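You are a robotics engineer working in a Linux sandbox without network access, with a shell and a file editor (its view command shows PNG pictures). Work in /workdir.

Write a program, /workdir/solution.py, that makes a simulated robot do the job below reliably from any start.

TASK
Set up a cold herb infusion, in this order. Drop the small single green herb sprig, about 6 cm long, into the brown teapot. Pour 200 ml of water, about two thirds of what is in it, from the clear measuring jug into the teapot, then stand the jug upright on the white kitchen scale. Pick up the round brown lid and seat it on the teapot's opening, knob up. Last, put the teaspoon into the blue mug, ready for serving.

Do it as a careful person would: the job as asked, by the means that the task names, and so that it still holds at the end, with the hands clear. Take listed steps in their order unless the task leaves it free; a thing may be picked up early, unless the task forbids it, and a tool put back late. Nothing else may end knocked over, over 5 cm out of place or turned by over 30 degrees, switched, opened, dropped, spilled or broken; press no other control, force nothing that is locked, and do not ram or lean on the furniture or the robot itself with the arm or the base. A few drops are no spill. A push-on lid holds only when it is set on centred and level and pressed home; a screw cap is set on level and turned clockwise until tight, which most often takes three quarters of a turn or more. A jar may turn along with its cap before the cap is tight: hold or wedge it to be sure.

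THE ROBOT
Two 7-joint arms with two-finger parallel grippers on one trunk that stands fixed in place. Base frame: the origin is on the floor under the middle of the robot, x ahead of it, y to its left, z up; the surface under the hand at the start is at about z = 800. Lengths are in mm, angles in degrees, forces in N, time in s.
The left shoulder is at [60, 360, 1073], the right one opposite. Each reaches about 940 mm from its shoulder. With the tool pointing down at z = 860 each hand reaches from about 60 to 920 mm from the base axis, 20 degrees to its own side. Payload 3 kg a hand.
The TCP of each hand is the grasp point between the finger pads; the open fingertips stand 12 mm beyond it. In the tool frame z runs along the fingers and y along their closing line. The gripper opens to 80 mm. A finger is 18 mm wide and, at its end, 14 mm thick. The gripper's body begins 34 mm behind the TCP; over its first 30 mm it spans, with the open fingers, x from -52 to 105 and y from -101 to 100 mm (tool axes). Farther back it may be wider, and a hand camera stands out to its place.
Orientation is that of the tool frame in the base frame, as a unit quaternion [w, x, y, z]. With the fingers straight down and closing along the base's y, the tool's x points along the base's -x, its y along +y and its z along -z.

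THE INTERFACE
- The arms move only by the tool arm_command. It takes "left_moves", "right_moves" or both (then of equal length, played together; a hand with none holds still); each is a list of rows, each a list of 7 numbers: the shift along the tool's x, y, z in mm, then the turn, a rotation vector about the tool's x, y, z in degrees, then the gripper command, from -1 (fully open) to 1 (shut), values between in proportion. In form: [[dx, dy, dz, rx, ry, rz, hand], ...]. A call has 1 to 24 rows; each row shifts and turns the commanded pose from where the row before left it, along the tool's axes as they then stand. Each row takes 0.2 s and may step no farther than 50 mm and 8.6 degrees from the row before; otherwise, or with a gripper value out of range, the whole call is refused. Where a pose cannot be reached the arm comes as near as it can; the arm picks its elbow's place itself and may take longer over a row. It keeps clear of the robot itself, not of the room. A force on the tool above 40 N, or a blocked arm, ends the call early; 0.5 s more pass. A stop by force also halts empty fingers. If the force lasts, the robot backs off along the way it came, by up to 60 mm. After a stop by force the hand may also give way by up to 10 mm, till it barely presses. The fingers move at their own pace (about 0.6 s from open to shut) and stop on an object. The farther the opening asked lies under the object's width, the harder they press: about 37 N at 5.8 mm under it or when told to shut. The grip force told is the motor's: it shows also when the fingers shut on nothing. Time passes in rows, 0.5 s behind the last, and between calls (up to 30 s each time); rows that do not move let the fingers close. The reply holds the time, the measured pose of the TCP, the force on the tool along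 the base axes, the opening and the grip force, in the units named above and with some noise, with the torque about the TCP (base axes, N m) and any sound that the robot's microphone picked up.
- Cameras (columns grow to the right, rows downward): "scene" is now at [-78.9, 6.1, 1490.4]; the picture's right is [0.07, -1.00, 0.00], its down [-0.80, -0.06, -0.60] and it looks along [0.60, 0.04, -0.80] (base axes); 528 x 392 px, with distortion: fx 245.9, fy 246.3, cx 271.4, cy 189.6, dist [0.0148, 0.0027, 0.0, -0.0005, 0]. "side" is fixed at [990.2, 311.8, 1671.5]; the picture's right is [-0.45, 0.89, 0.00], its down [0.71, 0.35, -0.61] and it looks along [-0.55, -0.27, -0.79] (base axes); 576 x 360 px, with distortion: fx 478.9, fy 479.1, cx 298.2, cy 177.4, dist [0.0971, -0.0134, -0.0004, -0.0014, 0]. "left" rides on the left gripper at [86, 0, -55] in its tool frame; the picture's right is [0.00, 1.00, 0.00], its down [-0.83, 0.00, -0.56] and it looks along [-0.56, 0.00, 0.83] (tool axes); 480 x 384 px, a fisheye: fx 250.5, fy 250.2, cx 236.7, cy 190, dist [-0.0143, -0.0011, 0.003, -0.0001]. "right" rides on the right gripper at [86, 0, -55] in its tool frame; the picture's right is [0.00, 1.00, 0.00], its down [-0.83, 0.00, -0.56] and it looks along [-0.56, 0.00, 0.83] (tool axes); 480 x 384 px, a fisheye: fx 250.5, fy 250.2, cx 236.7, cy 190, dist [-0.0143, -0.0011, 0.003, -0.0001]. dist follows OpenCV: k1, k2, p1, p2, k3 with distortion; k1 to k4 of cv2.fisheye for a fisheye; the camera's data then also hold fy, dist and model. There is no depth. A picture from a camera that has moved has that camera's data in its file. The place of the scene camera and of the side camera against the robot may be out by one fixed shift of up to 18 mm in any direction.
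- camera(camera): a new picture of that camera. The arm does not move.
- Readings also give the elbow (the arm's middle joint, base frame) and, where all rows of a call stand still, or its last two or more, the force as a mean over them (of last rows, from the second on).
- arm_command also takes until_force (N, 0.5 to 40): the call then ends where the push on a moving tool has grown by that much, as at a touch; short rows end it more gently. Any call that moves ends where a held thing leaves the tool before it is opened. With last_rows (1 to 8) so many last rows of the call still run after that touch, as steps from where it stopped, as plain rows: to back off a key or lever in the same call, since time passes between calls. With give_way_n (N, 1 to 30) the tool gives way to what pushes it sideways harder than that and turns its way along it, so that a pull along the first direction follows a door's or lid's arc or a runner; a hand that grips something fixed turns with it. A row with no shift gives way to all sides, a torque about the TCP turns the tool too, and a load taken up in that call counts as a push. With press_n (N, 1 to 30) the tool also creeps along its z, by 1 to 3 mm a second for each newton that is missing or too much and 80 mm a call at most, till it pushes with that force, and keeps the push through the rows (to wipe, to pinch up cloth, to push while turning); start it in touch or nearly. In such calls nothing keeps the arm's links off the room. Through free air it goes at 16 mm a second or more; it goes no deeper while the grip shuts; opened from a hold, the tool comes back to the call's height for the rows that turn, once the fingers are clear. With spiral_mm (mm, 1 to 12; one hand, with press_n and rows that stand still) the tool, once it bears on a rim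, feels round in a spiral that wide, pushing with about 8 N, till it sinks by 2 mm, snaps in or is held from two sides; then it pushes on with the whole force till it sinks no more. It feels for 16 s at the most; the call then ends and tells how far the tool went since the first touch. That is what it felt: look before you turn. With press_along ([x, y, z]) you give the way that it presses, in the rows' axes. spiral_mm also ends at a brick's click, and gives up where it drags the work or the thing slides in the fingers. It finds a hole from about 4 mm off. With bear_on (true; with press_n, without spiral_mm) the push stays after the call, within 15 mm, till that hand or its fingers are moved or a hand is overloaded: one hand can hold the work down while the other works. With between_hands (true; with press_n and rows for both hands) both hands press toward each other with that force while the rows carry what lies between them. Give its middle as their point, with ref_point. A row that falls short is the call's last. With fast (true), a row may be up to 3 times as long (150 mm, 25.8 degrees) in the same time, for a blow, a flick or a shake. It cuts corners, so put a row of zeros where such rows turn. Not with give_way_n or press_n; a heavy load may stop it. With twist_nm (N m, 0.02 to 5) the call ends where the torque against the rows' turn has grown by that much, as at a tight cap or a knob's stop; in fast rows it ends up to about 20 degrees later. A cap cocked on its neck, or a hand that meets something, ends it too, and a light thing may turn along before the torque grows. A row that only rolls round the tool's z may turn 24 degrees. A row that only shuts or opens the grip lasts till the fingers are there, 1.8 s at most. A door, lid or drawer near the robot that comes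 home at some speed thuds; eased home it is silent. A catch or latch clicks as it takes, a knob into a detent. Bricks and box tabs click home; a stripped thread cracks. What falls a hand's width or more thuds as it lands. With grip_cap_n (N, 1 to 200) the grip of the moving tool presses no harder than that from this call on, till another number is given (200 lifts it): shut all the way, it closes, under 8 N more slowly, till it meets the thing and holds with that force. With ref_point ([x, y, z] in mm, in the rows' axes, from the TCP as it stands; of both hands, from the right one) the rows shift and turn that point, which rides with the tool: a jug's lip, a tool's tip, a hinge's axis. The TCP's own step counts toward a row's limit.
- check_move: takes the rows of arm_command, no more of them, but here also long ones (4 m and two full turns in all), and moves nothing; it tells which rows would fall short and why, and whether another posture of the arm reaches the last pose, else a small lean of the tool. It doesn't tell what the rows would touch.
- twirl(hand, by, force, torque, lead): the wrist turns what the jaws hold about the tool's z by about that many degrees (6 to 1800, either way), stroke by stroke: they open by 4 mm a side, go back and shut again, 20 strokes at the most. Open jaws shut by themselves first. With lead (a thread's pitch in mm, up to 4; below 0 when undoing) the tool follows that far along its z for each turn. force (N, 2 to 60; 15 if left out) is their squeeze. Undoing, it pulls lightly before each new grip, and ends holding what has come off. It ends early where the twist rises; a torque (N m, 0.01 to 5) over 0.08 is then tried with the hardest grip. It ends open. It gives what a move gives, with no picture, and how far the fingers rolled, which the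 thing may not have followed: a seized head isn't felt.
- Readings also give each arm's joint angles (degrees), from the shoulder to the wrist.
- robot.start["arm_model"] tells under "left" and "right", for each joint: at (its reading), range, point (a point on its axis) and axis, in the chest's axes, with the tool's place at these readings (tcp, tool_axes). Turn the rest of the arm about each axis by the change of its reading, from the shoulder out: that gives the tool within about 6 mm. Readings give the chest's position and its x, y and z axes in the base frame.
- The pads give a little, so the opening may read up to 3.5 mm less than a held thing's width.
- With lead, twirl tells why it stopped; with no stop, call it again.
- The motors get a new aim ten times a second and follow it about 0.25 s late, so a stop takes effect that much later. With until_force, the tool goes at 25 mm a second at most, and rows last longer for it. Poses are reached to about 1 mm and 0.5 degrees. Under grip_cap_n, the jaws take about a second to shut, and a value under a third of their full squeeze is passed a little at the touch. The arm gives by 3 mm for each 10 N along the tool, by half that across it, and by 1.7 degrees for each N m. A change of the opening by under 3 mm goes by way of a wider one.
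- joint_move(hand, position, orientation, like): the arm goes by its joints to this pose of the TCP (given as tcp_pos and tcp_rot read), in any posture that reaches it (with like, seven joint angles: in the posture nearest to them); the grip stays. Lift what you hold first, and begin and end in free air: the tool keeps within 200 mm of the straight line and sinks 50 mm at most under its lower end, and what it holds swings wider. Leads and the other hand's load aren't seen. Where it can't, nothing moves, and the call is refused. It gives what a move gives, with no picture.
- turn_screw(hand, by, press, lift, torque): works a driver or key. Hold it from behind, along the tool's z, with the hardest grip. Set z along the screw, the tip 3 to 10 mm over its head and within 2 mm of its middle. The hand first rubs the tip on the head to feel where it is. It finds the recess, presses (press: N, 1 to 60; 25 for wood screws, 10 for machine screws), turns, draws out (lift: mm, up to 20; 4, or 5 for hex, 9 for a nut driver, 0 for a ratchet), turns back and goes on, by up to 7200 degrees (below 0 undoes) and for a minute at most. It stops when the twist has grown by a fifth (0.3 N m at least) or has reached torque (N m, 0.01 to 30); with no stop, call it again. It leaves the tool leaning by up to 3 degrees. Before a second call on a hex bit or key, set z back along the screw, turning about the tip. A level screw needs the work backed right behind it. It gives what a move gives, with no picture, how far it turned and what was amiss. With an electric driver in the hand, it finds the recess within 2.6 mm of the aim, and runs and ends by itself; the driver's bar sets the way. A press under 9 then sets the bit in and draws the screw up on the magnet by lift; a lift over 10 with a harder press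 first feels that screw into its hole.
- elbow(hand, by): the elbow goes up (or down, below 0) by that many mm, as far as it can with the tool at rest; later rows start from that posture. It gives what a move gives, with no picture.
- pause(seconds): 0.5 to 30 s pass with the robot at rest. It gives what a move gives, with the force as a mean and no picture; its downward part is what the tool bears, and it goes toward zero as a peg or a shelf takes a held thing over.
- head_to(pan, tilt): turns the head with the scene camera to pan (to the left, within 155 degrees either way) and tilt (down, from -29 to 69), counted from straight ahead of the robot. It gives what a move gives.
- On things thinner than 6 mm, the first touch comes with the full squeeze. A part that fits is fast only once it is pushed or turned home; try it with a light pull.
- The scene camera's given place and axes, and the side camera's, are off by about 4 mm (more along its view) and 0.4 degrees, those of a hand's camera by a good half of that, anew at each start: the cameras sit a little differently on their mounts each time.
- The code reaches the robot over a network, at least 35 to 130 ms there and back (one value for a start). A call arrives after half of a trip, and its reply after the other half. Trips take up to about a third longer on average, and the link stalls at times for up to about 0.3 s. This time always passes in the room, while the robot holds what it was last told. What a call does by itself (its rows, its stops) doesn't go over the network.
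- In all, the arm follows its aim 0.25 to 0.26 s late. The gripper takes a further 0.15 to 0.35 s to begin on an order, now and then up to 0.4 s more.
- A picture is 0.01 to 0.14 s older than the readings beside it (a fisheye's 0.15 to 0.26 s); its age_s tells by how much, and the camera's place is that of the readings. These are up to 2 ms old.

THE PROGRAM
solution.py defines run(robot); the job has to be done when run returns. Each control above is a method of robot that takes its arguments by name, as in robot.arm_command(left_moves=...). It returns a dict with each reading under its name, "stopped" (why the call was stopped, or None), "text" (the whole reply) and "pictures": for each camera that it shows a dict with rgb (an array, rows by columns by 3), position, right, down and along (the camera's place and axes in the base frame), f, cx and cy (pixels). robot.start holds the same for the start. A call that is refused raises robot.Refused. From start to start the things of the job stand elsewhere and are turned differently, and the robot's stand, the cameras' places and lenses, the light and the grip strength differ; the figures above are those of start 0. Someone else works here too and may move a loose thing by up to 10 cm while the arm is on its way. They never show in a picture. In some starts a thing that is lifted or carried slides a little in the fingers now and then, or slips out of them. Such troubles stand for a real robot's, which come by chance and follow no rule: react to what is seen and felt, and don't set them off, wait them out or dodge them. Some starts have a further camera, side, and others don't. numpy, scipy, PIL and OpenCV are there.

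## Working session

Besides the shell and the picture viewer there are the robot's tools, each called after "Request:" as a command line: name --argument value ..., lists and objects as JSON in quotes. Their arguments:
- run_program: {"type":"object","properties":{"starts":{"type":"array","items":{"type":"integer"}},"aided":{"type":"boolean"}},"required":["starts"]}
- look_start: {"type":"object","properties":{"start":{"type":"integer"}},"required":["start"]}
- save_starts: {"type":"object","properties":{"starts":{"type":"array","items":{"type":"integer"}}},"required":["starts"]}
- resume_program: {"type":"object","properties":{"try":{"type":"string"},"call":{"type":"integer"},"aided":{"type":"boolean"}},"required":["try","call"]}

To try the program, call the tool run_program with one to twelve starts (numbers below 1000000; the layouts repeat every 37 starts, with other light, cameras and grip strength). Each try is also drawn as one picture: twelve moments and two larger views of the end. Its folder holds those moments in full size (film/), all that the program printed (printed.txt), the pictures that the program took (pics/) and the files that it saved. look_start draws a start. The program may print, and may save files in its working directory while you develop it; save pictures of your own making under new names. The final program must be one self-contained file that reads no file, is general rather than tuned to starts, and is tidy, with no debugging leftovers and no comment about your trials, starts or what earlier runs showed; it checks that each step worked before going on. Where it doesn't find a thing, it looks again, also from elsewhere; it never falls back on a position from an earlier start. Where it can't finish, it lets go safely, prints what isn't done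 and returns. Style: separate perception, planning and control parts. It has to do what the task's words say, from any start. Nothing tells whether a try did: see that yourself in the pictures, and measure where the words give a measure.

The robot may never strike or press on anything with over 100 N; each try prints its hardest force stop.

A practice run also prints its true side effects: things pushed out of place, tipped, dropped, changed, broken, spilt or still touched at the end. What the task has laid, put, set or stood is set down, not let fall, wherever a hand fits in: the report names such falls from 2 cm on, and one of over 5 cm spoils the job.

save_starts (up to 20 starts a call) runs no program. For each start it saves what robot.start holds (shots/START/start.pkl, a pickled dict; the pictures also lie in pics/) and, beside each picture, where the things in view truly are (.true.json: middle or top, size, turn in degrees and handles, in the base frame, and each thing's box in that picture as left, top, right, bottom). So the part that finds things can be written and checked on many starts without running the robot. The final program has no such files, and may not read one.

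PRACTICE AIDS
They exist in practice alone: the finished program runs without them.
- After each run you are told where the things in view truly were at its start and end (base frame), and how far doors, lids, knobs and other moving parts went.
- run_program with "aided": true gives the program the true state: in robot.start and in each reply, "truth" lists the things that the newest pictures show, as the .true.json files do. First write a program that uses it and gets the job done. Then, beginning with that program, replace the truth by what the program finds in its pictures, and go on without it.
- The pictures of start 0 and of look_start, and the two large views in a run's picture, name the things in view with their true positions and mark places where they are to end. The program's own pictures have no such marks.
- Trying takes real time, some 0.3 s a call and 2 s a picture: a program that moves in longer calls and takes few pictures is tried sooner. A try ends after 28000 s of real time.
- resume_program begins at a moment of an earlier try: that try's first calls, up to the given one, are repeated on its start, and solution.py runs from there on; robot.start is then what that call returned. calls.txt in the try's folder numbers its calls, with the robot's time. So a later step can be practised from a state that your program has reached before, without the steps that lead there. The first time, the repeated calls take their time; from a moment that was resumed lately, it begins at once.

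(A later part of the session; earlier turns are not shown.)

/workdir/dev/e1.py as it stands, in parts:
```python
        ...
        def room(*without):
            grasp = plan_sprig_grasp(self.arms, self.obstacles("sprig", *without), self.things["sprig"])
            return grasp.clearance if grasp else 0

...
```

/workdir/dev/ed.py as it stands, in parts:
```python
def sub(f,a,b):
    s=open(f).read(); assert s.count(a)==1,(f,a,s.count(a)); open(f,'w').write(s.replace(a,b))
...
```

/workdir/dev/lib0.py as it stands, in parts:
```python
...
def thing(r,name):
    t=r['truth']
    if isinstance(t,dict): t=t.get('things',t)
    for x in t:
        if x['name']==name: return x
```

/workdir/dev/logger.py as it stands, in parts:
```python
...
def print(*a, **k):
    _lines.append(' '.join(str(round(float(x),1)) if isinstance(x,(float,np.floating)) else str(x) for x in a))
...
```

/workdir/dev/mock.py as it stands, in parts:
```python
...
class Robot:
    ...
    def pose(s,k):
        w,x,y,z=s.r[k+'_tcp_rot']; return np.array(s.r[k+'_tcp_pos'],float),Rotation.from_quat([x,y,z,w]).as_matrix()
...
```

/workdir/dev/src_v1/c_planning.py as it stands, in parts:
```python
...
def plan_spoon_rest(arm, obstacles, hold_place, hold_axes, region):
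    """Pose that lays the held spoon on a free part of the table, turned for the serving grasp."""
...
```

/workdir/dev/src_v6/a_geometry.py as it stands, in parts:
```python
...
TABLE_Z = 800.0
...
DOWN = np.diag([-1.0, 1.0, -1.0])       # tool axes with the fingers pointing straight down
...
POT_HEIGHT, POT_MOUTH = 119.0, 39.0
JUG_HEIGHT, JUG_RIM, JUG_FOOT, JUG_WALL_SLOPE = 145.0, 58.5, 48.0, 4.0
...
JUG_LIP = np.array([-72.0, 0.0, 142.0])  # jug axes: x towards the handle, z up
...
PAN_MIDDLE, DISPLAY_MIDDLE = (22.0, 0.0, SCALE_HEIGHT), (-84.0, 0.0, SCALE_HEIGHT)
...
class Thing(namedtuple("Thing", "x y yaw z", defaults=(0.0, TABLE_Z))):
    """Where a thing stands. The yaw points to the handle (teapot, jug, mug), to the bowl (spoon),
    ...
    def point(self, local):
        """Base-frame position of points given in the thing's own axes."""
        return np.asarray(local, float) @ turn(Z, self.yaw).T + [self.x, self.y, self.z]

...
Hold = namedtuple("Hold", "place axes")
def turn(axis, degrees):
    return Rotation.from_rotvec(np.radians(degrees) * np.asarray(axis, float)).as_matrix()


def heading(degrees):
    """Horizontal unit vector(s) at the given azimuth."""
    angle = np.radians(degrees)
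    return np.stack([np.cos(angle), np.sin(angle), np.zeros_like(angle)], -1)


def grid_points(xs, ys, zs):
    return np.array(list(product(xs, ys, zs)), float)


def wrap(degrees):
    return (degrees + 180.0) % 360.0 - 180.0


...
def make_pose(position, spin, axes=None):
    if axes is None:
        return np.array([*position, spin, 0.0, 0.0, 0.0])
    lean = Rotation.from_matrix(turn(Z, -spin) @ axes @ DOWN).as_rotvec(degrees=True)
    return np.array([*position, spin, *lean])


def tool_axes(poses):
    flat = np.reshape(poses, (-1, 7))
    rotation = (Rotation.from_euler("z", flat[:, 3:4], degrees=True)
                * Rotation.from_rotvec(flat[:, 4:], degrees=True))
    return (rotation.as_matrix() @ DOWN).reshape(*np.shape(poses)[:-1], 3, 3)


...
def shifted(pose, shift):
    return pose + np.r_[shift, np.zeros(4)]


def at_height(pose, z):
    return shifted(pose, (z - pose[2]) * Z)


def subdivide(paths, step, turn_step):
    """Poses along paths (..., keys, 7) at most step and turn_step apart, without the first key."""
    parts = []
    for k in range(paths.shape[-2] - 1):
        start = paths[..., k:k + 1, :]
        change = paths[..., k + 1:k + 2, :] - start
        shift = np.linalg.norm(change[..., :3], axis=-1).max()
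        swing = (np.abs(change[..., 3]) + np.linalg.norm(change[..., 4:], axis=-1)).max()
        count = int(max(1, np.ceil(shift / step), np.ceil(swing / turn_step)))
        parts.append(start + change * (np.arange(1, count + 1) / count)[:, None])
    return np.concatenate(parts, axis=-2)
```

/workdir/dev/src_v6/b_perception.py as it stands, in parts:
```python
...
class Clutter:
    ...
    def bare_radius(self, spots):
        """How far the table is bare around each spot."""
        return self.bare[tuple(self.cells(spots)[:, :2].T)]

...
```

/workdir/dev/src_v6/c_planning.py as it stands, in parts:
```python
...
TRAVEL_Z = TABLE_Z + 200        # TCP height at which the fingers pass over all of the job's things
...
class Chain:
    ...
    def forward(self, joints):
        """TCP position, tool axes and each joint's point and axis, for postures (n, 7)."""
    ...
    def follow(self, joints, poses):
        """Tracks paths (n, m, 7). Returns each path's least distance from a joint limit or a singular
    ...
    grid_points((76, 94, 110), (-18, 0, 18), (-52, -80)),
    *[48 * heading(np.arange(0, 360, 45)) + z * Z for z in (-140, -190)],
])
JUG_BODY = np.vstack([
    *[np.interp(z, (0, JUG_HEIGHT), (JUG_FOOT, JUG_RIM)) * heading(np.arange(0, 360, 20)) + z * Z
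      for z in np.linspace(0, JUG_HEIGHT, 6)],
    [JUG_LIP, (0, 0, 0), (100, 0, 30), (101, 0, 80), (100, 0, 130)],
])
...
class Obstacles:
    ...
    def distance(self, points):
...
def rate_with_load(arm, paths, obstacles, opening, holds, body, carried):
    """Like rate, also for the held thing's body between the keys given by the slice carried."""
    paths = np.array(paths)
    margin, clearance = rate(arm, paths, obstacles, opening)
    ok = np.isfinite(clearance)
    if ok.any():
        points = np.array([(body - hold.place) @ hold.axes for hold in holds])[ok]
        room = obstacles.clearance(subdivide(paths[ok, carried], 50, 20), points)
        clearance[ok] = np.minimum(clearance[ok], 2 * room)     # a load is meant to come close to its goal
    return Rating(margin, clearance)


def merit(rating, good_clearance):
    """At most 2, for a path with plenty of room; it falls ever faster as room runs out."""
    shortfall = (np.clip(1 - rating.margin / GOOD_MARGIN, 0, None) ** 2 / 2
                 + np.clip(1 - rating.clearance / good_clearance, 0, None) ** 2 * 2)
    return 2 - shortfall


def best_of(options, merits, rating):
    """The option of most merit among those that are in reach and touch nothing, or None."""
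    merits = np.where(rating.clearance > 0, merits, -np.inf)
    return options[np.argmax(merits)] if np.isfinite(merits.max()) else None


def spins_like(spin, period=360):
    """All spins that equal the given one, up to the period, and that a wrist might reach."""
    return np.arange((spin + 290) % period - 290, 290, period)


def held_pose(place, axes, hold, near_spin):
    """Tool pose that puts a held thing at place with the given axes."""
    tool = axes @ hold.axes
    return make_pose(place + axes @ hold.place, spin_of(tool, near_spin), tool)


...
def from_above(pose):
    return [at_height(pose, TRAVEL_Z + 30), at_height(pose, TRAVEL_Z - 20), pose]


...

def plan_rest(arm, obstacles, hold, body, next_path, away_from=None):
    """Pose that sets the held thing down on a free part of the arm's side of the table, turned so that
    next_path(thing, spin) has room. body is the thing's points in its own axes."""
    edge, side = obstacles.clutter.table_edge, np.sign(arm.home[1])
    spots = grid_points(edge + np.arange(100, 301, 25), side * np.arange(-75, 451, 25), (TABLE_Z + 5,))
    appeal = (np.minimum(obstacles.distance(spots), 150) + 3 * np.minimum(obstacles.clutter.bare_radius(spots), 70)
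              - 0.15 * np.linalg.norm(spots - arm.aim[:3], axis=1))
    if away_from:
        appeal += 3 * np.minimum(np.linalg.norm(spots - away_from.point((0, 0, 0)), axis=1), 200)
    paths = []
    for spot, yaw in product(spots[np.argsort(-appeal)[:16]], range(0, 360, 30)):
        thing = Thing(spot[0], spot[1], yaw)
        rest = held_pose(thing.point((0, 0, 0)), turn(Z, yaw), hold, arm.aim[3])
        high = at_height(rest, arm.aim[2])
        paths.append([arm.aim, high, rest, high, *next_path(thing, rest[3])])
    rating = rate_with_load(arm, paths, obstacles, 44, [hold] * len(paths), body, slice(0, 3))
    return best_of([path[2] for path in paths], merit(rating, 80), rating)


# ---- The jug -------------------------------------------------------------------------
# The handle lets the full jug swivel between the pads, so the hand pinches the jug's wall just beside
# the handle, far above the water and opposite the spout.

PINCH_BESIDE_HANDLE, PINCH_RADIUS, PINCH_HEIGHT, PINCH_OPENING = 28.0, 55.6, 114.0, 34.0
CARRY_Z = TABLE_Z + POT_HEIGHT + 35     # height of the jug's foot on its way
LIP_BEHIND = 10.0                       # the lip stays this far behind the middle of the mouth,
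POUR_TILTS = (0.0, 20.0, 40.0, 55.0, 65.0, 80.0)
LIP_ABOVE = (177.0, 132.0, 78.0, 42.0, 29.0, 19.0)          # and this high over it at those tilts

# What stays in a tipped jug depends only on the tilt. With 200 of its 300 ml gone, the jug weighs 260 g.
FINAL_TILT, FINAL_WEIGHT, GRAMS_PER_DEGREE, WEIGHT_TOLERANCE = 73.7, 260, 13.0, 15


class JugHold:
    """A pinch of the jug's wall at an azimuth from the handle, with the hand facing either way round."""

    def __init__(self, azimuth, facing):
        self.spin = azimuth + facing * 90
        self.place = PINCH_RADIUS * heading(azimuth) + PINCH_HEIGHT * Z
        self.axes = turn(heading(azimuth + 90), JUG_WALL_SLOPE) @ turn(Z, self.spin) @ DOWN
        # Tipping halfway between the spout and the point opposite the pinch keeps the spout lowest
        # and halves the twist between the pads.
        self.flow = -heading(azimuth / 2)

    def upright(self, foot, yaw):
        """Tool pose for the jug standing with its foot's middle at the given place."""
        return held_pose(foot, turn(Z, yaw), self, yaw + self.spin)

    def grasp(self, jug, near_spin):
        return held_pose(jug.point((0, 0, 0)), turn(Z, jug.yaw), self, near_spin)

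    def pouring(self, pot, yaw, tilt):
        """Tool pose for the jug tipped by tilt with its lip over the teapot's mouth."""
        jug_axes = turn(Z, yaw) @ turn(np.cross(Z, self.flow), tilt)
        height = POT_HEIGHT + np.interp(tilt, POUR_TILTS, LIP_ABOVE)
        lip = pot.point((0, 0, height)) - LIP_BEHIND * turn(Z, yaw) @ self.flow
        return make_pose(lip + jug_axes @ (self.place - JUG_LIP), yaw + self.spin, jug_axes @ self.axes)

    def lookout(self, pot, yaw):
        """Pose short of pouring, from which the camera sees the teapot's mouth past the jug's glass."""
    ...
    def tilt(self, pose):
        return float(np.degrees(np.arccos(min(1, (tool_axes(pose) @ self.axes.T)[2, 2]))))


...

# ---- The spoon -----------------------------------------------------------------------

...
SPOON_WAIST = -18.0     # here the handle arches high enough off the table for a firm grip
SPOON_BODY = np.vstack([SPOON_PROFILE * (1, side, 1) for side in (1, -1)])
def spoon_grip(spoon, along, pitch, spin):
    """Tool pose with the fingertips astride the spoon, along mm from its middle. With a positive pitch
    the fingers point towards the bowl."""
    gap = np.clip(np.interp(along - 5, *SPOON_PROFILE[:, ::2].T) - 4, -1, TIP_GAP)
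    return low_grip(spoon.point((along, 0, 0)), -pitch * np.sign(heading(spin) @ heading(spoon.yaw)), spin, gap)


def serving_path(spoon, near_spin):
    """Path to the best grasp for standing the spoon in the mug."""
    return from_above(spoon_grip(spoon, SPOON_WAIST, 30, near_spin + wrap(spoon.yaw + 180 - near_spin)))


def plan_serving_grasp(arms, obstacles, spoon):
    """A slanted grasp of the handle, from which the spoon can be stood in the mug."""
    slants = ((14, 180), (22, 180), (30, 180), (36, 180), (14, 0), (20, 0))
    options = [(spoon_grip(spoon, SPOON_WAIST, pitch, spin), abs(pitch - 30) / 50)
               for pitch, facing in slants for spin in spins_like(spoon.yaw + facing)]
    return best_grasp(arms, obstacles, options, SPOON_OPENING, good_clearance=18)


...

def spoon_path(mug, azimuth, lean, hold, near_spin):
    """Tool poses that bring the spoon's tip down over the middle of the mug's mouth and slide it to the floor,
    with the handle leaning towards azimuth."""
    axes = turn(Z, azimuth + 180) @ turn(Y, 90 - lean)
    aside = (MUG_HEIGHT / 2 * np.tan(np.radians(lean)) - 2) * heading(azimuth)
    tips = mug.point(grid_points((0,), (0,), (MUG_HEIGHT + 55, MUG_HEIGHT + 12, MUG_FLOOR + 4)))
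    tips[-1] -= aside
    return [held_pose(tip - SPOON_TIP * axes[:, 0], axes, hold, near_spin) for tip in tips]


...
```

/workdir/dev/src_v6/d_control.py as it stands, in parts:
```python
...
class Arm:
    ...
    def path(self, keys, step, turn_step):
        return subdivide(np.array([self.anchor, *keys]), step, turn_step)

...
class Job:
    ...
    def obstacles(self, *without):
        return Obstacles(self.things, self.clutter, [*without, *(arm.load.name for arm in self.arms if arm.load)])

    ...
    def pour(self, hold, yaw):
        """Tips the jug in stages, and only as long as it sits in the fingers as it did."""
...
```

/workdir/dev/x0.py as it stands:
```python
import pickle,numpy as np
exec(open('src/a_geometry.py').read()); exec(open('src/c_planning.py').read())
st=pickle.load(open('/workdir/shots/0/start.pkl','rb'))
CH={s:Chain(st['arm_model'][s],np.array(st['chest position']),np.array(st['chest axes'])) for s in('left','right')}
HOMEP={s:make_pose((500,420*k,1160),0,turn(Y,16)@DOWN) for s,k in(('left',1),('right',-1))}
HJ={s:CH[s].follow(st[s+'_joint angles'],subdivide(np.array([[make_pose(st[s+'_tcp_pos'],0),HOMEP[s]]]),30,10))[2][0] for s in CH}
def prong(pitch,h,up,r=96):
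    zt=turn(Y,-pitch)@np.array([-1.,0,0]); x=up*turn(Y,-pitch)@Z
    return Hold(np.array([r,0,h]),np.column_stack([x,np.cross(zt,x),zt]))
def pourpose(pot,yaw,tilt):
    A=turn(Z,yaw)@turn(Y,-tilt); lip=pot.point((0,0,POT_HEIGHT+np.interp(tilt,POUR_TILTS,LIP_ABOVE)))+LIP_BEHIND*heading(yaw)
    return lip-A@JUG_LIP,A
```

```bash
cd /workdir/dev && cat > x2.py <<'EOF'
import pickle,glob,numpy as np
for f in sorted(glob.glob('/workdir/runs/*/trace.pkl')):
    T=pickle.load(open(f,'rb'))
    for i,(n,m,c,r,t) in enumerate(T):
        s=r.get('stopped') or ''
        if 'left the' in s or 'leaves' in s or 'slip' in s or 'no longer' in s:
            sd='left' if 'left' in s[:40] else 'right'
            print(f.split('/')[-2],n,s[:110],'|',[(x[3]['left_grip_width'],x[3]['left_grip_force'],x[3]['right_grip_width'],x[3]['right_grip_force']) for x in T[i-1:i+2]])
EOF
python3 x2.py | cut -c1-330; ls /workdir/runs/030_start101; cat /workdir/runs/030_start101/printed.txt | head -20
```

```text
008_start1 45 stopped in row 9 (left hand): the held thing left the tool; the commanded pose is now the measured one | [(4.3, 21.1, 80.0, 0.1), (0.2, 16.7, 80.0, 0.1)]
008_start17 120 stopped in row 6 (right hand): the held thing left the tool; the commanded pose is now the measured one | [(34.2, 0.1, 8.1, 26.3), (34.2, 0.0, 0.2, 21.1)]
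013_start5 218 stopped in row 7 (right hand): the held thing left the tool; the commanded pose is now the measured one | [(43.8, 0.1, 26.5, 25.7), (43.8, 0.1, 0.0, 19.4), (43.8, 0.2, 0.0, 19.2)]
013_start7 219 stopped in row 6 (right hand): the held thing left the tool; the commanded pose is now the measured one | [(34.3, 0.1, 7.8, 38.8), (34.3, 0.0, 0.0, 30.2), (34.3, 0.0, 0.0, 30.7)]
014_start36 22 stopped in row 8 (right hand): the held thing left the tool; the commanded pose is now the measured one | [(80.2, 0.0, 26.7, 41.4), (80.2, 0.1, 0.0, 32.5), (80.2, 0.0, 0.0, 33.4)]
014_start54 249 stopped in row 8 (right hand): the held thing left the tool; the commanded pose is now the measured one | [(44.1, 0.1, 5.6, 25.4), (44.1, 0.0, 0.0, 19.5), (44.1, 0.1, 0.0, 19.2)]
018_start1 41 stopped in row 9 (left hand): the held thing left the tool; the commanded pose is now the measured one | [(28.0, 20.9, 80.0, 0.1), (0.0, 15.8, 80.0, 0.2), (0.0, 16.6, 80.0, 0.2)]
018_start29 44 stopped in row 4 (right hand): the held thing left the tool; the commanded pose is now the measured one | [(79.7, 0.1, 26.7, 21.6), (79.7, 0.0, 0.1, 16.0), (79.7, 0.1, 0.1, 15.8)]
019_start12 42 stopped in row 11 (left hand): the held thing left the tool; the commanded pose is now the measured one | [(27.1, 29.1, 80.0, 0.0), (0.2, 22.0, 80.0, 0.0), (0.2, 21.1, 80.0, 0.0)]
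019_start16 199 stopped in row 1 (left hand): the held thing left the tool; the commanded pose is now the measured one | [(0.0, 21.3, 79.9, 0.1), (0.0, 21.9, 79.9, 0.0), (0.0, 22.0, 79.9, 0.1)]
024_start32 94 stopped in row 7 (right hand): the held thing left the tool; the commanded pose is now the measured one | [(80.3, 0.0, 26.9, 30.7), (80.3, 0.1, 0.0, 15.7), (80.3, 0.1, 0.0, 15.3)]
calls.txt
film
film.png
pics
printed.txt
solution.py
Setback: the jug is no longer in the hand.
Stopping: cannot find the jug. Not done: 200 ml of water into the teapot and the jug onto the scale; the lid onto the teapot; the teaspoon into the mug.
```

```bash
cd /workdir/dev && cat > x2.py <<'EOF'
import pickle,glob,numpy as np
for f in sorted(glob.glob('/workdir/runs/*/trace.pkl')):
    T=pickle.load(open(f,'rb'))
    for i in range(1,len(T)-1):
        for s in('left','right'):
            a,b,c=[T[k][3] for k in(i-1,i,i+1)]
            if a[s+'_grip_force']>10 and b[s+'_grip_force']<10 and T[i][2]!='release' and c[s+'_grip_force']>10:
                print(f.split('/')[-2],T[i][0],s,[(x['time'],x[s+'_grip_width'],x[s+'_grip_force']) for x in(a,b,c)])
EOF
python3 x2.py | cut -c1-200; cat exp_hook.py
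```

```text
def hook_hold(side, psi, r, deep, z=134.5):
    x, zt = heading(-side * psi), heading(-side * (90 + psi))
    return Hold(np.array([r, 0, z]) + deep * zt, np.column_stack([x, np.cross(zt, x), zt]))
def jug_now():
    j = TRUE['measuring jug']; return Thing(*(np.array(j['centre'][:2]) - 14.5 * heading(j['yaw'])[:2]), j['yaw'])
def show(tag, arm):
    j = TRUE['measuring jug']; r = arm.reading; m = arm.measured(); A = tool_axes(m)
    print(tag, 'w', r['left_grip_width'], r['left_grip_force'], 'tilt', j['tilt'], 'yaw', j['yaw'], j['foot_top_z'], 'c', ((np.array(j['centre']) - m[:3]) @ A).round().astype(int), 'F', np.round(r['left_wrist_force']), 'T', r['left_torque'], r.get('heard', ''))
def rolled(hold, jug, foot_up, tilt):
    A = turn(Z, jug.yaw) @ turn(Y, -tilt)
    p = jug.point(hold.place) + foot_up * Z
    return make_pose(p, spin_of(A @ hold.axes, 0), A @ hold.axes)

def run(robot):
    arm = Arm(robot, 'left'); jug = jug_now()
    for psi, r, deep, rows in ((15, 71, 3, 1), (15, 71, 3, 1), (15, 71, 3, 2)):
        jug = jug_now()
        hold = hook_hold(-1, psi, r, deep)
        g = rolled(hold, jug, 0, 0); back = shifted(g, -45 * tool_axes(g)[:, 2])
        arm.preset(30)
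        if arm.aim[2] > 1000: arm.move(at_height(back, 1080))
        arm.move(back)
        stop = arm.touch(g, force=3, step=3)
        arm.preset(0); arm.play([arm.anchor] * 3); show('shut %s' % stop, arm)
        arm.move(shifted(g, 110 * Z), step=12); show('up', arm)
        w = arm.opening
        arm.reading = robot.arm_command(left_moves=[[0.3, 0, 0, 0, 0, 0, 1 - (w + 9) / 40]] * rows + [[-0.3, 0, 0, 0, 0, 0, 1]] * rows); show('loose', arm)
        arm.play([arm.anchor] * 3); show('tight', arm)
        arm.move(shifted(g, 40 * Z), step=12)
        arm.touch(g, step=2.5); arm.preset(30); arm.play([arm.anchor] * 3); show('open', arm)
        arm.move(back, step=10)
TAIL=6000
```

```bash
cd /workdir/dev && cat >> x0.py <<'EOF'
def vhold(side,psi=15,r=71,deep=3,z=134.5):
    x,zt=heading(-side*psi),heading(-side*(90+psi))
    return Hold(np.array([r,0,z])+deep*zt,np.column_stack([x,np.cross(zt,x),zt]))
def jposes(keys,H):
    """keys: rows (foot x,y,z,yaw,tilt) -> dense tool poses"""
    out=[]
    for a,b in zip(keys,keys[1:]):
        n=int(max(1,np.ceil(np.linalg.norm((b-a)[:3])/50),np.ceil(np.abs(b-a)[3:].sum()/12)))
        for k in range(n+1):
            if k or not out:
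                s=a+(b-a)*k/n; out.append(held_pose(s[:3],turn(Z,s[3])@turn(Y,-s[4]),H,0))
    return np.array(out)
def solve(ch,pose,n=48,seed=0):
    rng=np.random.default_rng(seed); J=rng.uniform(ch.limits[:,0]*.8+ch.limits[:,1]*.2,ch.limits[:,0]*.2+ch.limits[:,1]*.8,(n,7))
    goal,A=pose[:3],tool_axes(pose)
    for it in range(40):
        tcp,tool,points,axes=ch.forward(J)
        e=np.hstack([(goal-tcp)/1000,Rotation.from_matrix(A@tool.swapaxes(1,2)).as_rotvec()])
        Jc=np.concatenate([np.cross(axes,(tcp[:,None]-points)/1000),axes],2)
        J=J+np.clip(np.degrees((Jc@np.linalg.solve(Jc.swapaxes(1,2)@Jc+1e-3*np.eye(6),e[...,None]))[...,0]),-20,20)
        J=np.clip(J,ch.limits[:,0]+8,ch.limits[:,1]-8)
    return J[np.abs(e).max(1)<3e-3]
def followJ(ch,J,poses):
    # follow with one start posture each
    class C(Chain):
        pass
    tile=np.tile
    try:
        np.tile=lambda a,r:(np.array(a) if np.shape(a)==np.shape(J) else tile(a,r))
        return ch.follow(J,np.broadcast_to(poses,(len(J),*poses.shape)))
    finally: np.tile=tile
def pourkeys(pot,yaw): return [np.r_[pourpose(pot,yaw,t)[0],yaw,t] for t in POUR_TILTS]
EOF
cat > x1.py <<'EOF'
exec(open('x0.py').read())
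ch=CH['right']
for name,H in (('V-',vhold(-1)),('V+',vhold(1)),('Pup20',prong(20,50,1)),('Pdn35',prong(35,80,-1))):
  for pot in (Thing(596,-50),Thing(646,0),Thing(696,50)):
    line=''
    for flow in range(45,136,15):
        yaw=flow-180; best=(-1,-1,0)
        st0=np.r_[pot.point((-150,215,0)),yaw,0]; sc=np.r_[pot.point((-118,400,18)),yaw,0]; up=np.r_[0,0,154,0,0]
        pk=pourkeys(pot,yaw); A=jposes([st0,st0+up]+pk,H); B=jposes([st0,st0+up]+pk+pk[-2::-1]+[sc+up,sc],H)
        J=solve(ch,A[0])
        if len(J):
            m,tr,_=followJ(ch,J,A); m2=followJ(ch,J,B)[0]; low=tr[:,:,[3,5],2].min((1,2))-800
            m=np.where(low>110,m,-1); k=np.argmax(m+np.maximum(m2,-1)*(m>0)); best=(m[k],max(m2[k],-1),low[k])
        line+=' %d:%s'%(flow,'%.0f/%.0f(%.0f)'%best if best[0]>0 else '-')
    print(name,pot[:2],line,flush=True)
ch=CH['left']
for az in (45,-45,70,-70):
  for pot in (Thing(596,-50),Thing(646,0),Thing(696,50)):
    line=''
    H=JugHold(az,-np.sign(az))
    for flow in range(45,136,15):
        yaw=flow-180; best=-1
        st0=np.r_[pot.point((-150,215,0)),yaw,0]; up=np.r_[0,0,154,0,0]
        A=jposes([st0,st0+up]+pourkeys(pot,yaw),H)
        for spin in spins_like(yaw+H.spin):
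            g=H.upright(st0[:3],spin-H.spin); pre=subdivide(np.array([HOMEP['left'],g]),50,15)
            best=max(best,ch.follow(HJ['left'],np.vstack([pre,A])[None])[0][0])
        line+=' %d:%.0f'%(flow,best)
    print('left',az,'cam',np.round(H.axes[:,0],1),pot[:2],line,flush=True)
EOF
time python3 x1.py
```

```text
V- (596, -50)  45:25/14(208) 60:20/20(208) 75:16/16(209) 90:- 105:- 120:- 135:-
V- (646, 0)  45:37/-1(201) 60:32/16(204) 75:20/20(204) 90:- 105:- 120:- 135:-
V- (696, 50)  45:41/-1(191) 60:43/-1(199) 75:23/-1(207) 90:- 105:- 120:- 135:-
V+ (596, -50)  45:46/46(211) 60:43/42(207) 75:24/12(181) 90:- 105:- 120:- 135:-
V+ (646, 0)  45:50/38(206) 60:25/1(180) 75:- 90:- 105:- 120:- 135:-
V+ (696, 50)  45:26/-1(187) 60:- 75:- 90:- 105:- 120:- 135:-
Pup20 (596, -50)  45:- 60:- 75:10/7(184) 90:24/21(181) 105:36/36(191) 120:44/37(189) 135:-
Pup20 (646, 0)  45:- 60:- 75:14/14(182) 90:32/32(185) 105:46/35(185) 120:28/4(171) 135:-
Pup20 (696, 50)  45:- 60:- 75:14/14(177) 90:30/25(176) 105:35/-1(179) 120:- 135:-
Pdn35 (596, -50)  45:12/12(170) 60:14/13(218) 75:23/23(228) 90:29/29(257) 105:41/41(252) 120:48/47(248) 135:6/4(225)
Pdn35 (646, 0)  45:18/18(174) 60:17/17(210) 75:27/27(226) 90:36/36(250) 105:47/42(246) 120:34/3(221) 135:-
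Pdn35 (696, 50)  45:18/16(174) 60:19/19(204) 75:24/24(241) 90:26/26(242) 105:27/-1(237) 120:- 135:-
left 45 cam [-0.7  0.7 -0. ] (596, -50)  45:23 60:25 75:-1 90:-1 105:-1 120:-1 135:-1
left 45 cam [-0.7  0.7 -0. ] (646, 0)  45:23 60:28 75:-1 90:-1 105:-1 120:-1 135:-1
left 45 cam [-0.7  0.7 -0. ] (696, 50)  45:-1 60:24 75:-1 90:-1 105:-1 120:-1 135:-1
left -45 cam [-0.7 -0.7 -0. ] (596, -50)  45:12 60:13 75:14 90:16 105:13 120:-1 135:-1
left -45 cam [-0.7 -0.7 -0. ] (646, 0)  45:13 60:14 75:16 90:17 105:20 120:2 135:-1
left -45 cam [-0.7 -0.7 -0. ] (696, 50)  45:16 60:17 75:18 90:20 105:19 120:-1 135:-1
left 70 cam [-0.9  0.3  0. ] (596, -50)  45:26 60:24 75:-1 90:-1 105:-1 120:-1 135:-1
left 70 cam [-0.9  0.3  0. ] (646, 0)  45:1 60:21 75:7 90:-1 105:-1 120:-1 135:-1
left 70 cam [-0.9  0.3  0. ] (696, 50)  45:-1 60:11 75:-1 90:-1 105:-1 120:-1 135:-1
left -70 cam [-0.9 -0.3  0. ] (596, -50)  45:11 60:12 75:12 90:13 105:8 120:-1 135:-1
left -70 cam [-0.9 -0.3  0. ] (646, 0)  45:13 60:13 75:14 90:15 105:16 120:-1 135:-1
left -70 cam [-0.9 -0.3  0. ] (696, 50)  45:16 60:15 75:16 90:17 105:19 120:7 135:-1
real	0m24.074s
user	0m23.961s
sys	0m0.160s
```

```bash
cd /workdir/dev && cat >> x0.py <<'EOF'
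def jposes2(keys,H,off):
    out=[]; ax=np.cross(Z,-heading(off))
    for a,b in zip(keys,keys[1:]):
        n=int(max(1,np.ceil(np.linalg.norm((b-a)[:3])/50),np.ceil(np.abs(b-a)[3:].sum()/12)))
        for k in range(n+1):
            if k or not out:
                s=a+(b-a)*k/n; out.append(held_pose(s[:3],turn(Z,s[3])@turn(ax,s[4]),H,0))
    return np.array(out)
def pourkeys2(pot,yaw,off):
    out=[]; fl=-heading(off)
    for t in POUR_TILTS[:-1]+(76,):
        A=turn(Z,yaw)@turn(np.cross(Z,fl),t); lip=pot.point((0,0,POT_HEIGHT+np.interp(t,POUR_TILTS,LIP_ABOVE)))-LIP_BEHIND*turn(Z,yaw)@fl
        out.append(np.r_[lip-A@JUG_LIP,yaw,t])
    return out
def from_home(side,A):
    best=(-1,None)
    for spin in spins_like(A[0,3]):
        g=make_pose(A[0,:3],spin,tool_axes(A[0])); pre=subdivide(np.array([HOMEP[side],at_height(g,1100),g]),50,15)
        m,tr,j=CH[side].follow(HJ[side],np.vstack([pre,A])[None])
        if m[0]>best[0]: best=(m[0],j[0],tr[0,:,5,2].min()-800)
    return best
EOF
cat > x1.py <<'EOF'
exec(open('x0.py').read())
for off in (0,-14):
 for pot in (Thing(596,-50),Thing(596,50),Thing(646,0),Thing(696,-50),Thing(696,50)):
  print('off',off,pot[:2])
  for name,side,H in (('V+','right',vhold(1)),('L-80a','left',JugHold(-80,1)),('L-90t','left',JugHold(-90,-1))):
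    line=''
    for yaw in range(205,251,7):
        st0=np.r_[pot.point((-130,215,0)),185,0]; up=np.r_[0,0,154,0,0]
        A=jposes2([st0,st0+up]+pourkeys2(pot,yaw,off),H,off)
        m=from_home(side,A)[0]
        J=solve(CH[side],A[0],32); m2=followJ(CH[side],J,A)[0].max() if len(J) else -1
        line+=' %d:%3.0f/%3.0f'%(yaw,m,max(m2,-1))
    print('  %-6s'%name,line,flush=True)
EOF
time python3 x1.py
```

```text
off 0 (596, -50)
  V+      205: 19/ 21 212: 19/ 21 219: 19/ 21 226: 19/ 21 233: 19/ 21 240: 19/ 21 247: 19/ 21
  L-80a   205: 14/ 22 212: 14/ 21 219: 14/ 19 226: 14/ 18 233: 14/ 20 240: 14/ 18 247: 14/ 15
  L-90t   205: 16/ 28 212: 16/ 28 219: 16/ 28 226: 16/ 28 233: 15/ 28 240:  6/ 28 247: -1/ 28
off 0 (596, 50)
  V+      205: 14/ 17 212: 14/ 17 219: 14/ 17 226: 14/ 17 233: 14/ 17 240: 14/ 17 247: 14/ 17
  L-80a   205: 13/ 23 212: 13/ 23 219: 13/ 22 226: 13/ 21 233: 13/ 20 240: 13/ 19 247: 13/ 17
  L-90t   205: 15/ 21 212: 15/ 21 219: 15/ 21 226: 15/ 21 233: 15/ 21 240: 15/ 21 247: 10/ 21
off 0 (646, 0)
  V+      205: 22/ 26 212: 22/ 26 219: 22/ 26 226: 22/ 26 233: 22/ 26 240: 22/ 26 247: -1/  4
  L-80a   205: 17/ 24 212: 17/ 25 219: 17/ 25 226: 17/ 25 233: 17/ 24 240: 17/ 23 247: 17/ 21
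  L-90t   205: 20/ 27 212: 20/ 27 219: 20/ 27 226: 20/ 27 233: 20/ 27 240: 15/ 27 247:  7/ 27
off 0 (696, -50)
  V+      205: 30/ 33 212: 30/ 33 219: 30/ 33 226: 30/ 33 233: 20/ 22 240: -1/ -1 247: -1/ -1
  L-80a   205:  6/  6 212: 25/ 25 219: 25/ 25 226: 25/ 25 233: 25/ 25 240: 25/ 25 247: 25/ 25
  L-90t   205:  4/  7 212: 25/ 26 219: 27/ 27 226: 27/ 31 233: 22/ 33 240: 15/ 35 247:  7/ 35
off 0 (696, 50)
  V+      205: 26/ 31 212: 26/ 31 219: 26/ 31 226: 26/ 29 233: -1/  1 240: -1/ -1 247: -1/ -1
  L-80a   205: 23/ 23 212: 23/ 25 219: 23/ 24 226: 23/ 23 233: 23/ 23 240: 23/ 23 247: 23/ 23
  L-90t   205: 23/ 23 212: 26/ 26 219: 26/ 26 226: 26/ 28 233: 26/ 32 240: 23/ 32 247: 15/ 32
off -14 (596, -50)
  V+      205: 19/ 21 212: 19/ 21 219: 19/ 21 226: 19/ 21 233: 19/ 21 240: 19/ 21 247: 19/ 21
  L-80a   205: 14/ 22 212: 14/ 21 219: 14/ 19 226: 14/ 18 233: 14/ 19 240: 14/ 18 247: 14/ 15
  L-90t   205: 16/ 25 212: 16/ 28 219: 16/ 28 226: 16/ 28 233: 15/ 28 240:  7/ 28 247: -1/ 28
off -14 (596, 50)
  V+      205: 14/ 17 212: 14/ 17 219: 14/ 17 226: 14/ 17 233: 14/ 17 240: 14/ 17 247: 14/ 17
  L-80a   205: 13/ 19 212: 13/ 16 219: 13/ 19 226: 13/ 23 233: 13/ 21 240: 13/ 19 247: 13/ 18
  L-90t   205: 15/ 21 212: 15/ 21 219: 15/ 21 226: 15/ 21 233: 15/ 21 240: 15/ 21 247: 10/ 21
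off -14 (646, 0)
  V+      205: 22/ 26 212: 22/ 26 219: 22/ 26 226: 22/ 26 233: 22/ 26 240: 22/ 26 247: 21/ 22
  L-80a   205:  4/  9 212: 17/ 24 219: 17/ 25 226: 17/ 24 233: 17/ 24 240: 17/ 23 247: 17/ 22
  L-90t   205:  6/  9 212: 20/ 21 219: 20/ 27 226: 20/ 27 233: 20/ 27 240: 15/ 27 247:  7/ 27
off -14 (696, -50)
  V+      205: 30/ 33 212: 30/ 33 219: 30/ 33 226: 30/ 33 233: 30/ 33 240: 11/ 14 247: -1/ -1
  L-80a   205: -1/ -1 212: -1/ -1 219: -1/ -1 226: 11/ 14 233: 25/ 25 240: 25/ 25 247: 25/ 25
  L-90t   205: -1/ -1 212: -1/ -1 219: -1/ -1 226: 14/ 16 233: 22/ 25 240: 15/ 30 247:  7/ 34
off -14 (696, 50)
  V+      205: 26/ 31 212: 26/ 31 219: 26/ 31 226: 26/ 31 233: 26/ 28 240: -1/  6 247: -1/ -1
  L-80a   205: -1/ -1 212: -1/ -1 219: 14/ 18 226: 23/ 23 233: 23/ 23 240: 23/ 23 247: 23/ 23
  L-90t   205: -1/ -1 212: -1/ -1 219: 16/ 17 226: 26/ 26 233: 26/ 26 240: 23/ 28 247: 15/ 32
real	0m42.240s
user	0m42.151s
sys	0m0.143s
```

View /workdir/start0/pics/000_scene.png

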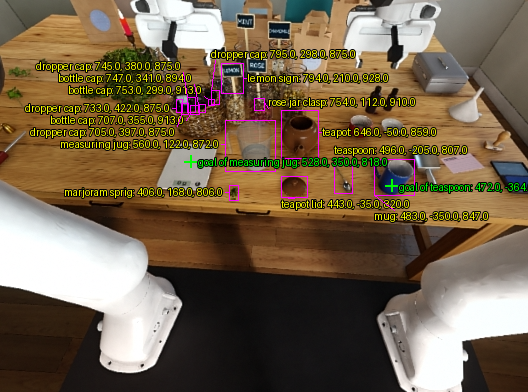

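```bash
cd /workdir/dev && sed -n 320,332p src/d_control.py
```

```text
        self.follow(arm, "teapot", lambda pot: pot_lookout(pot, spin, beyond), step=18)
        return spin

    # ---- The sprig -------------------------------------------------------------------

    def jug_blocks_sprig(self):
        """Whether the full jug leaves no grasp of the sprig, or only a poor one that keeps failing."""
        def best_merit(*without):
            grasp = plan_sprig_grasp(self.arms, self.obstacles("sprig", *without), self.things["sprig"])
            return grasp.merit if grasp else -np.inf

        crowded = best_merit()
        return (crowded == -np.inf or self.attempt >= 3) and best_merit("jug") > crowded + 0.5
```

```bash
cd /workdir/dev && cat > e7.py <<'EOF'
from ed import *
s=open(C).read()
a=s.index('# ---- The jug ----'); b=s.index('# ---- The spoon ----')
new='''# ---- The jug -------------------------------------------------------------------------
# The left hand pinches the jug's wall, far above the water. To lift the jug and pour, the right hand also
# clamps the top of the handle from the side; either grip can bear the jug alone. One hand by itself lifts
# the jug no higher than its way needs.
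# A stance is a vector of 5: the middle of the jug's foot, its yaw, which is not wrapped, and its tilt.

CARRY_Z = TABLE_Z + POT_HEIGHT + 35     # height of the jug's foot on its way to the teapot
LIFTS = (12.0, 32.0, 55.0, CARRY_Z - TABLE_Z)
FLOW = -heading(-14.0)                  # in the jug's axes; off the spout by enough to lift the camera clear
TILT_AXIS = np.cross(Z, FLOW)
LIP_BEHIND = 10.0                       # the lip stays this far behind the middle of the mouth,
POUR_TILTS = (0.0, 20.0, 40.0, 55.0, 65.0, 76.0)
LIP_ABOVE = (177.0, 132.0, 78.0, 42.0, 29.0, 22.0)          # and this high over it at those tilts

# What stays in a tipped jug depends only on the tilt. With 200 of its 300 ml gone, the jug weighs 260 g.
FINAL_TILT, FINAL_WEIGHT, GRAMS_PER_DEGREE, WEIGHT_TOLERANCE = 73.7, 260, 13.0, 15


def standing(jug):
    return np.array([jug.x, jug.y, jug.z, jug.yaw, 0.0])


def raised(stance, z):
    return np.r_[stance[:2], z, stance[3:]]


def pouring(pot, yaw, tilt):
    """The jug tipped by tilt with its lip over the teapot's mouth."""
    lip = pot.point((0, 0, POT_HEIGHT + np.interp(tilt, POUR_TILTS, LIP_ABOVE)))
    return np.r_[lip - turn(Z, yaw) @ (LIP_BEHIND * FLOW + turn(TILT_AXIS, tilt) @ JUG_LIP), yaw, tilt]


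def short_of_pouring(pot, yaw):
    """Here the left camera sees the teapot's mouth past the jug's glass."""
    offset = 65 * heading(POUR_PINCH.spin) + 2.2 * POUR_PINCH.place * (1, 1, 0)
    return np.r_[np.array([pot.x, pot.y, CARRY_Z]) + turn(Z, yaw) @ offset, yaw, 0.0]


class JugHold(namedtuple("JugHold", "place axes spin opening")):
    """A hold of the jug, with the hand's spin at a yaw of 0 and the opening with which it comes and goes."""

    def poses(self, stances):
        """The tool's poses for stances (..., 5)."""
        flat = np.reshape(stances, (-1, 5))
        tilts, which = np.unique(flat[:, 4], return_inverse=True)
        poses = np.array([held_pose(0, turn(TILT_AXIS, tilt), self, self.spin) for tilt in tilts])[which]
        poses[:, :3] = flat[:, :3] + Rotation.from_euler("z", flat[:, 3:4], degrees=True).apply(poses[:, :3])
        poses[:, 3] += flat[:, 3]
        return poses.reshape(*np.shape(stances)[:-1], 7)

    def approach(self, stance):
        """The way down to the standing jug, and in along the fingers."""
        grasp = self.poses(stance)
        before = backed_off(grasp, 55)
        return [at_height(before, TRAVEL_Z + 90), before, grasp]

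    def as_taken(self, pose, stance):
        """The hold that a hand at this pose really has of the standing jug."""
        back = turn(Z, -stance[3])
        return self._replace(place=back @ (pose[:3] - stance[:3]), axes=back @ tool_axes(pose))


def wall_pinch(azimuth, spin):
    """A pinch of the wall at an azimuth from the handle; the spin is square to that."""
    axes = turn(heading(azimuth + 90), JUG_WALL_SLOPE) @ turn(Z, spin) @ DOWN
    return JugHold(55.6 * heading(azimuth) + 114 * Z, axes, spin, 34.0)


POUR_PINCH = wall_pinch(-80, 10)
HANDLE_CLAMP = JugHold(np.array([72.0, -1.0, 134.5]), np.column_stack([heading(-14), Z, heading(-104)]), 166, 26.0)

Route = namedtuple("Route", "hold stances")         # how one hand takes the jug from the first stance to the last
Pour = namedtuple("Pour", "start yaw clearance")


def plan_pours(arms, obstacles, starts, pot):
    """For each stance from which both hands can pour, the best way to do it; the best of all first."""
    options = list(product(starts, np.arange(-156, -109, 6)))
    routes = np.array([[start, raised(start, CARRY_Z), short_of_pouring(pot, yaw),
                        *(pouring(pot, yaw, tilt) for tilt in POUR_TILTS)] for start, yaw in options])
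    ratings = []
    for arm, hold in zip(arms, (POUR_PINCH, HANDLE_CLAMP)):
        paths = np.concatenate([[hold.approach(start)[:-1] for start, _ in options], hold.poses(routes)], 1)
        ratings.append(rate_with_load(arm, paths, obstacles, hold.opening, [hold] * len(paths), JUG_BODY,
                                      slice(3, None)))
    merits = sum(merit(rating, 40) for rating in ratings)
    rooms = np.minimum(*(rating.clearance for rating in ratings))
    best = {}
    for k in np.argsort(-merits):
        if rooms[k] > 0:
            best.setdefault(tuple(options[k][0]), Pour(*options[k], rooms[k]))
    return list(best.values())


def pouring_places(arms, obstacles, pot):
    """Free places for the jug, with its handle towards the robot, from which both hands can pour."""
    spots = free_spots(obstacles, grid_points(pot.x + np.arange(-220, -69, 30), pot.y + np.arange(155, 276, 30), (0,)))
    starts = [np.r_[spot, yaw, 0.0] for spot in spots[:10] for yaw in (-190, -175, -160)]
    return [pour.start for pour in plan_pours(arms, obstacles, starts, pot)]


def one_hand_routes(start, goal):
    """Ways for the upright jug at each height, turning on the way or at the end, each with a penalty."""
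    for (rank, lift), turned in product(enumerate(LIFTS), (0, 1)):
        z = max(start[2], goal[2]) + lift
        first, last = raised(start, z), raised(goal, z)
        between = np.r_[last[:3], (first, last)[turned][3:]]
        yield np.vstack([start, np.linspace(first, between, 4), np.linspace(between, last, 4)[1:], goal]), 0.5 * rank


def best_route(arm, obstacles, options):
    """The best route for options (hold, start, goal, penalty)."""
    routes, penalties = zip(*[(Route(hold, stances), penalty + more + abs(goal[3] - start[3]) / 2500)
                              for hold, start, goal, penalty in options
                              for stances, more in one_hand_routes(start, goal)])
    paths = [np.vstack([[arm.aim] * 2 if arm.load else hold.approach(stances[0])[:-1], hold.poses(stances)])
             for hold, stances in routes]
    rating = rate_with_load(arm, paths, obstacles, POUR_PINCH.opening, [hold for hold, _ in routes], JUG_BODY,
                            slice(3, -1))
    return best_of(routes, merit(rating, 36) - penalties, rating)


def plan_jug_shift(arm, obstacles, jug, goals):
    """A pinch, and a route to the first of the goals that has one."""
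    holds = [wall_pinch(azimuth, azimuth + side) for azimuth in (-110, -80, -50, 50, 80, 110) for side in (90, -90)]
    for goal in goals[:6]:
        route = best_route(arm, obstacles, [
            (hold, standing(jug._replace(yaw=spin - hold.spin)), np.r_[goal[:3], end - hold.spin, 0.0], 0)
            for hold in holds for spin in spins_like(jug.yaw + hold.spin) for end in spins_like(goal[3] + hold.spin)
            if abs(end - spin) < 270])
        if route:
            return route
    return None


def plan_jug_stand(arm, obstacles, hold, start, scale):
    """A route that stands the held jug on the scale, best with its handle off the display."""
    return best_route(arm, obstacles, [
        (hold, start, np.r_[scale.point(PAN_MIDDLE), yaw, 0.0], 0.1 * (abs(wrap(yaw - scale.yaw)) > 135))
        for yaw in start[3] + np.arange(-120, 121, 20)])


'''
s=s[:a]+new+s[b:]
a=s.index('def plan_rest('); b=s.index('# ---- The jug ----')
s=s[:a]+'''def free_spots(obstacles, spots, bonus=0.0):
    """The spots, put on the table and sorted by how much bare and free room is round them."""
    spots = spots * (1, 1, 0) + TABLE_Z * Z
    appeal = np.minimum(obstacles.distance(spots + 5 * Z), 150) + 3 * np.minimum(obstacles.clutter.bare_radius(spots), 70)
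    on_table = spots[:, 0] > obstacles.clutter.table_edge + 80
    return spots[on_table][np.argsort(-(appeal + bonus)[on_table])]


def spots_aside(arm, obstacles, thing, keep_away=False):
    """Free spots on the arm's side of the table, best near the thing or best well away from it."""
    edge, side = obstacles.clutter.table_edge, np.sign(arm.home[1])
    spots = grid_points(edge + np.arange(100, 301, 25), side * np.arange(-75, 451, 25), (TABLE_Z,))
    apart = np.linalg.norm(spots - thing.point((0, 0, 0)), axis=1)
    return free_spots(obstacles, spots, 3 * np.minimum(apart, 200) * keep_away - 0.15 * apart)


'''+s[b:]
s=s.replace('''def spoon_path(mug''','''def plan_spoon_rest(arm, obstacles, hold):
    """Pose that sets the held spoon down on a free part of the table, turned so that the best grasp has room."""
    paths = []
    for spot, yaw in product(spots_aside(arm, obstacles, Thing(*arm.aim[:2]))[:16], range(0, 360, 30)):
        rest = held_pose(spot, turn(Z, yaw), hold, arm.aim[3])
        high = at_height(rest, arm.aim[2])
        regrasp = spoon_grip(Thing(*spot[:2], yaw), SPOON_WAIST, 30, rest[3] + wrap(yaw + 180 - rest[3]))
        paths.append([arm.aim, high, rest, high, *from_above(regrasp)])
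    rating = rate_with_load(arm, paths, obstacles, 44, [hold] * len(paths), SPOON_BODY, slice(0, 3))
    return best_of([path[2] for path in paths], merit(rating, 80), rating)


def spoon_path(mug''')
a=s.index('def serving_path('); b=s.index('def plan_serving_grasp')
s=s[:a]+s[b:]
s=s.replace("for z in (-140, -190)],","for z in (-140, -190, -240)],")
s=s.replace("    [JUG_LIP, (0, 0, 0), (100, 0, 30), (101, 0, 80), (100, 0, 130)],","    25 * heading(np.arange(0, 360, 45)),\n    [JUG_LIP, (0, 0, 0), (100, 0, 30), (101, 0, 55), (101, 0, 80), (101, 0, 105), (100, 0, 130)],")
s=s.replace("subdivide(paths[ok, carried], 50, 20)","subdivide(paths[ok, carried], 30, 15)")
open(C,'w').write(s)
sub(G,'''def subdivide(''','''def backed_off(pose, distance):
    return shifted(pose, -distance * tool_axes(pose)[:, 2])


def subdivide(''')
sub(G,'"""Poses along paths (..., keys, 7) at most','"""Points along paths (..., keys, 7) at most')
EOF
python3 e7.py && cat > x3.py <<'EOF'
exec(open('src/a_geometry.py').read()); exec(open('src/c_planning.py').read())
def box(x,y,z,s=3): return grid_points(*[np.linspace(a,b,int(abs(b-a)/s)+2) for a,b in(x,y,z)])
def hand(op):
    P=[box((-21,21),(-101,101),(-34,-50)),box((-27,27),(-103,103),(-50,-85),5),box((-32,32),(-104,104),(-85,-110),6),box((-52,-29),(-18,18),(-46,-82)),box((75,110),(-18,18),(-50,-82))]
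    for s in(1,-1):
        for out,z in((14,(12,0)),(17,(0,-8)),(22,(-8,-16)),(27,(-16,-34))): P.append(box((-9,9),(s*op/2,s*(op/2+out)),z,2))
    return np.vstack(P)
from scipy.spatial import cKDTree
for az in(-75,-80,-85):
  L=wall_pinch(az,az+90); R=HANDLE_CLAMP
  for ol,orr in((4,26),(34,26),(4,10)):
    a=hand(ol)@L.axes.T+L.place; b=hand(orr)@R.axes.T+R.place
    d,i=cKDTree(a).query(b); k=d.argmin(); print(az,ol,orr,round(d[k],1),a[i[k]].round(),b[k].round())
print(np.linalg.det(R.axes),R.poses(np.array([[0,0,0,-175,0],[0,0,0,-130,74.]])).round(),POUR_PINCH.poses(np.array([[0,0,0,-175,0],[0,0,0,-130,74.]])).round())
b=hand(10)@R.axes.T+R.place; m=(b[:,2]<147); print('jug',(np.hypot(*b[m,:2].T)-np.interp(b[m,2],(0,145),(48,58.5))).min())
EOF
python3 x3.py
```

```text
-75 4 26 15.0 [ 61. -26. 161.] [ 64. -11. 162.]
-75 34 26 15.0 [ 61. -26. 161.] [ 64. -11. 162.]
-75 4 10 16.8 [ 61. -26. 161.] [ 64. -11. 154.]
-80 4 26 20.6 [ 58. -31. 161.] [ 64. -11. 162.]
-80 34 26 20.6 [ 58. -31. 161.] [ 64. -11. 162.]
-80 4 10 22.0 [ 58. -31. 161.] [ 64. -11. 154.]
-85 4 26 19.6 [ 17.  44. 155.] [ 33.  56. 152.]
-85 34 26 19.6 [ 17.  44. 155.] [ 33.  56. 152.]
-85 4 10 19.6 [ 17.  44. 155.] [ 33.  56. 152.]
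1.0 [[-72.  -5. 135.  -9.  90.   0.  -0.]
 [ 99.  51. 104. -38.  25.  87.   0.]] [[ -14.   54.  114. -165.    4.    0.   -0.]
 [  54.  102.   53. -117.  -28.  -67.    0.]]
jug 2.764901913411336
```

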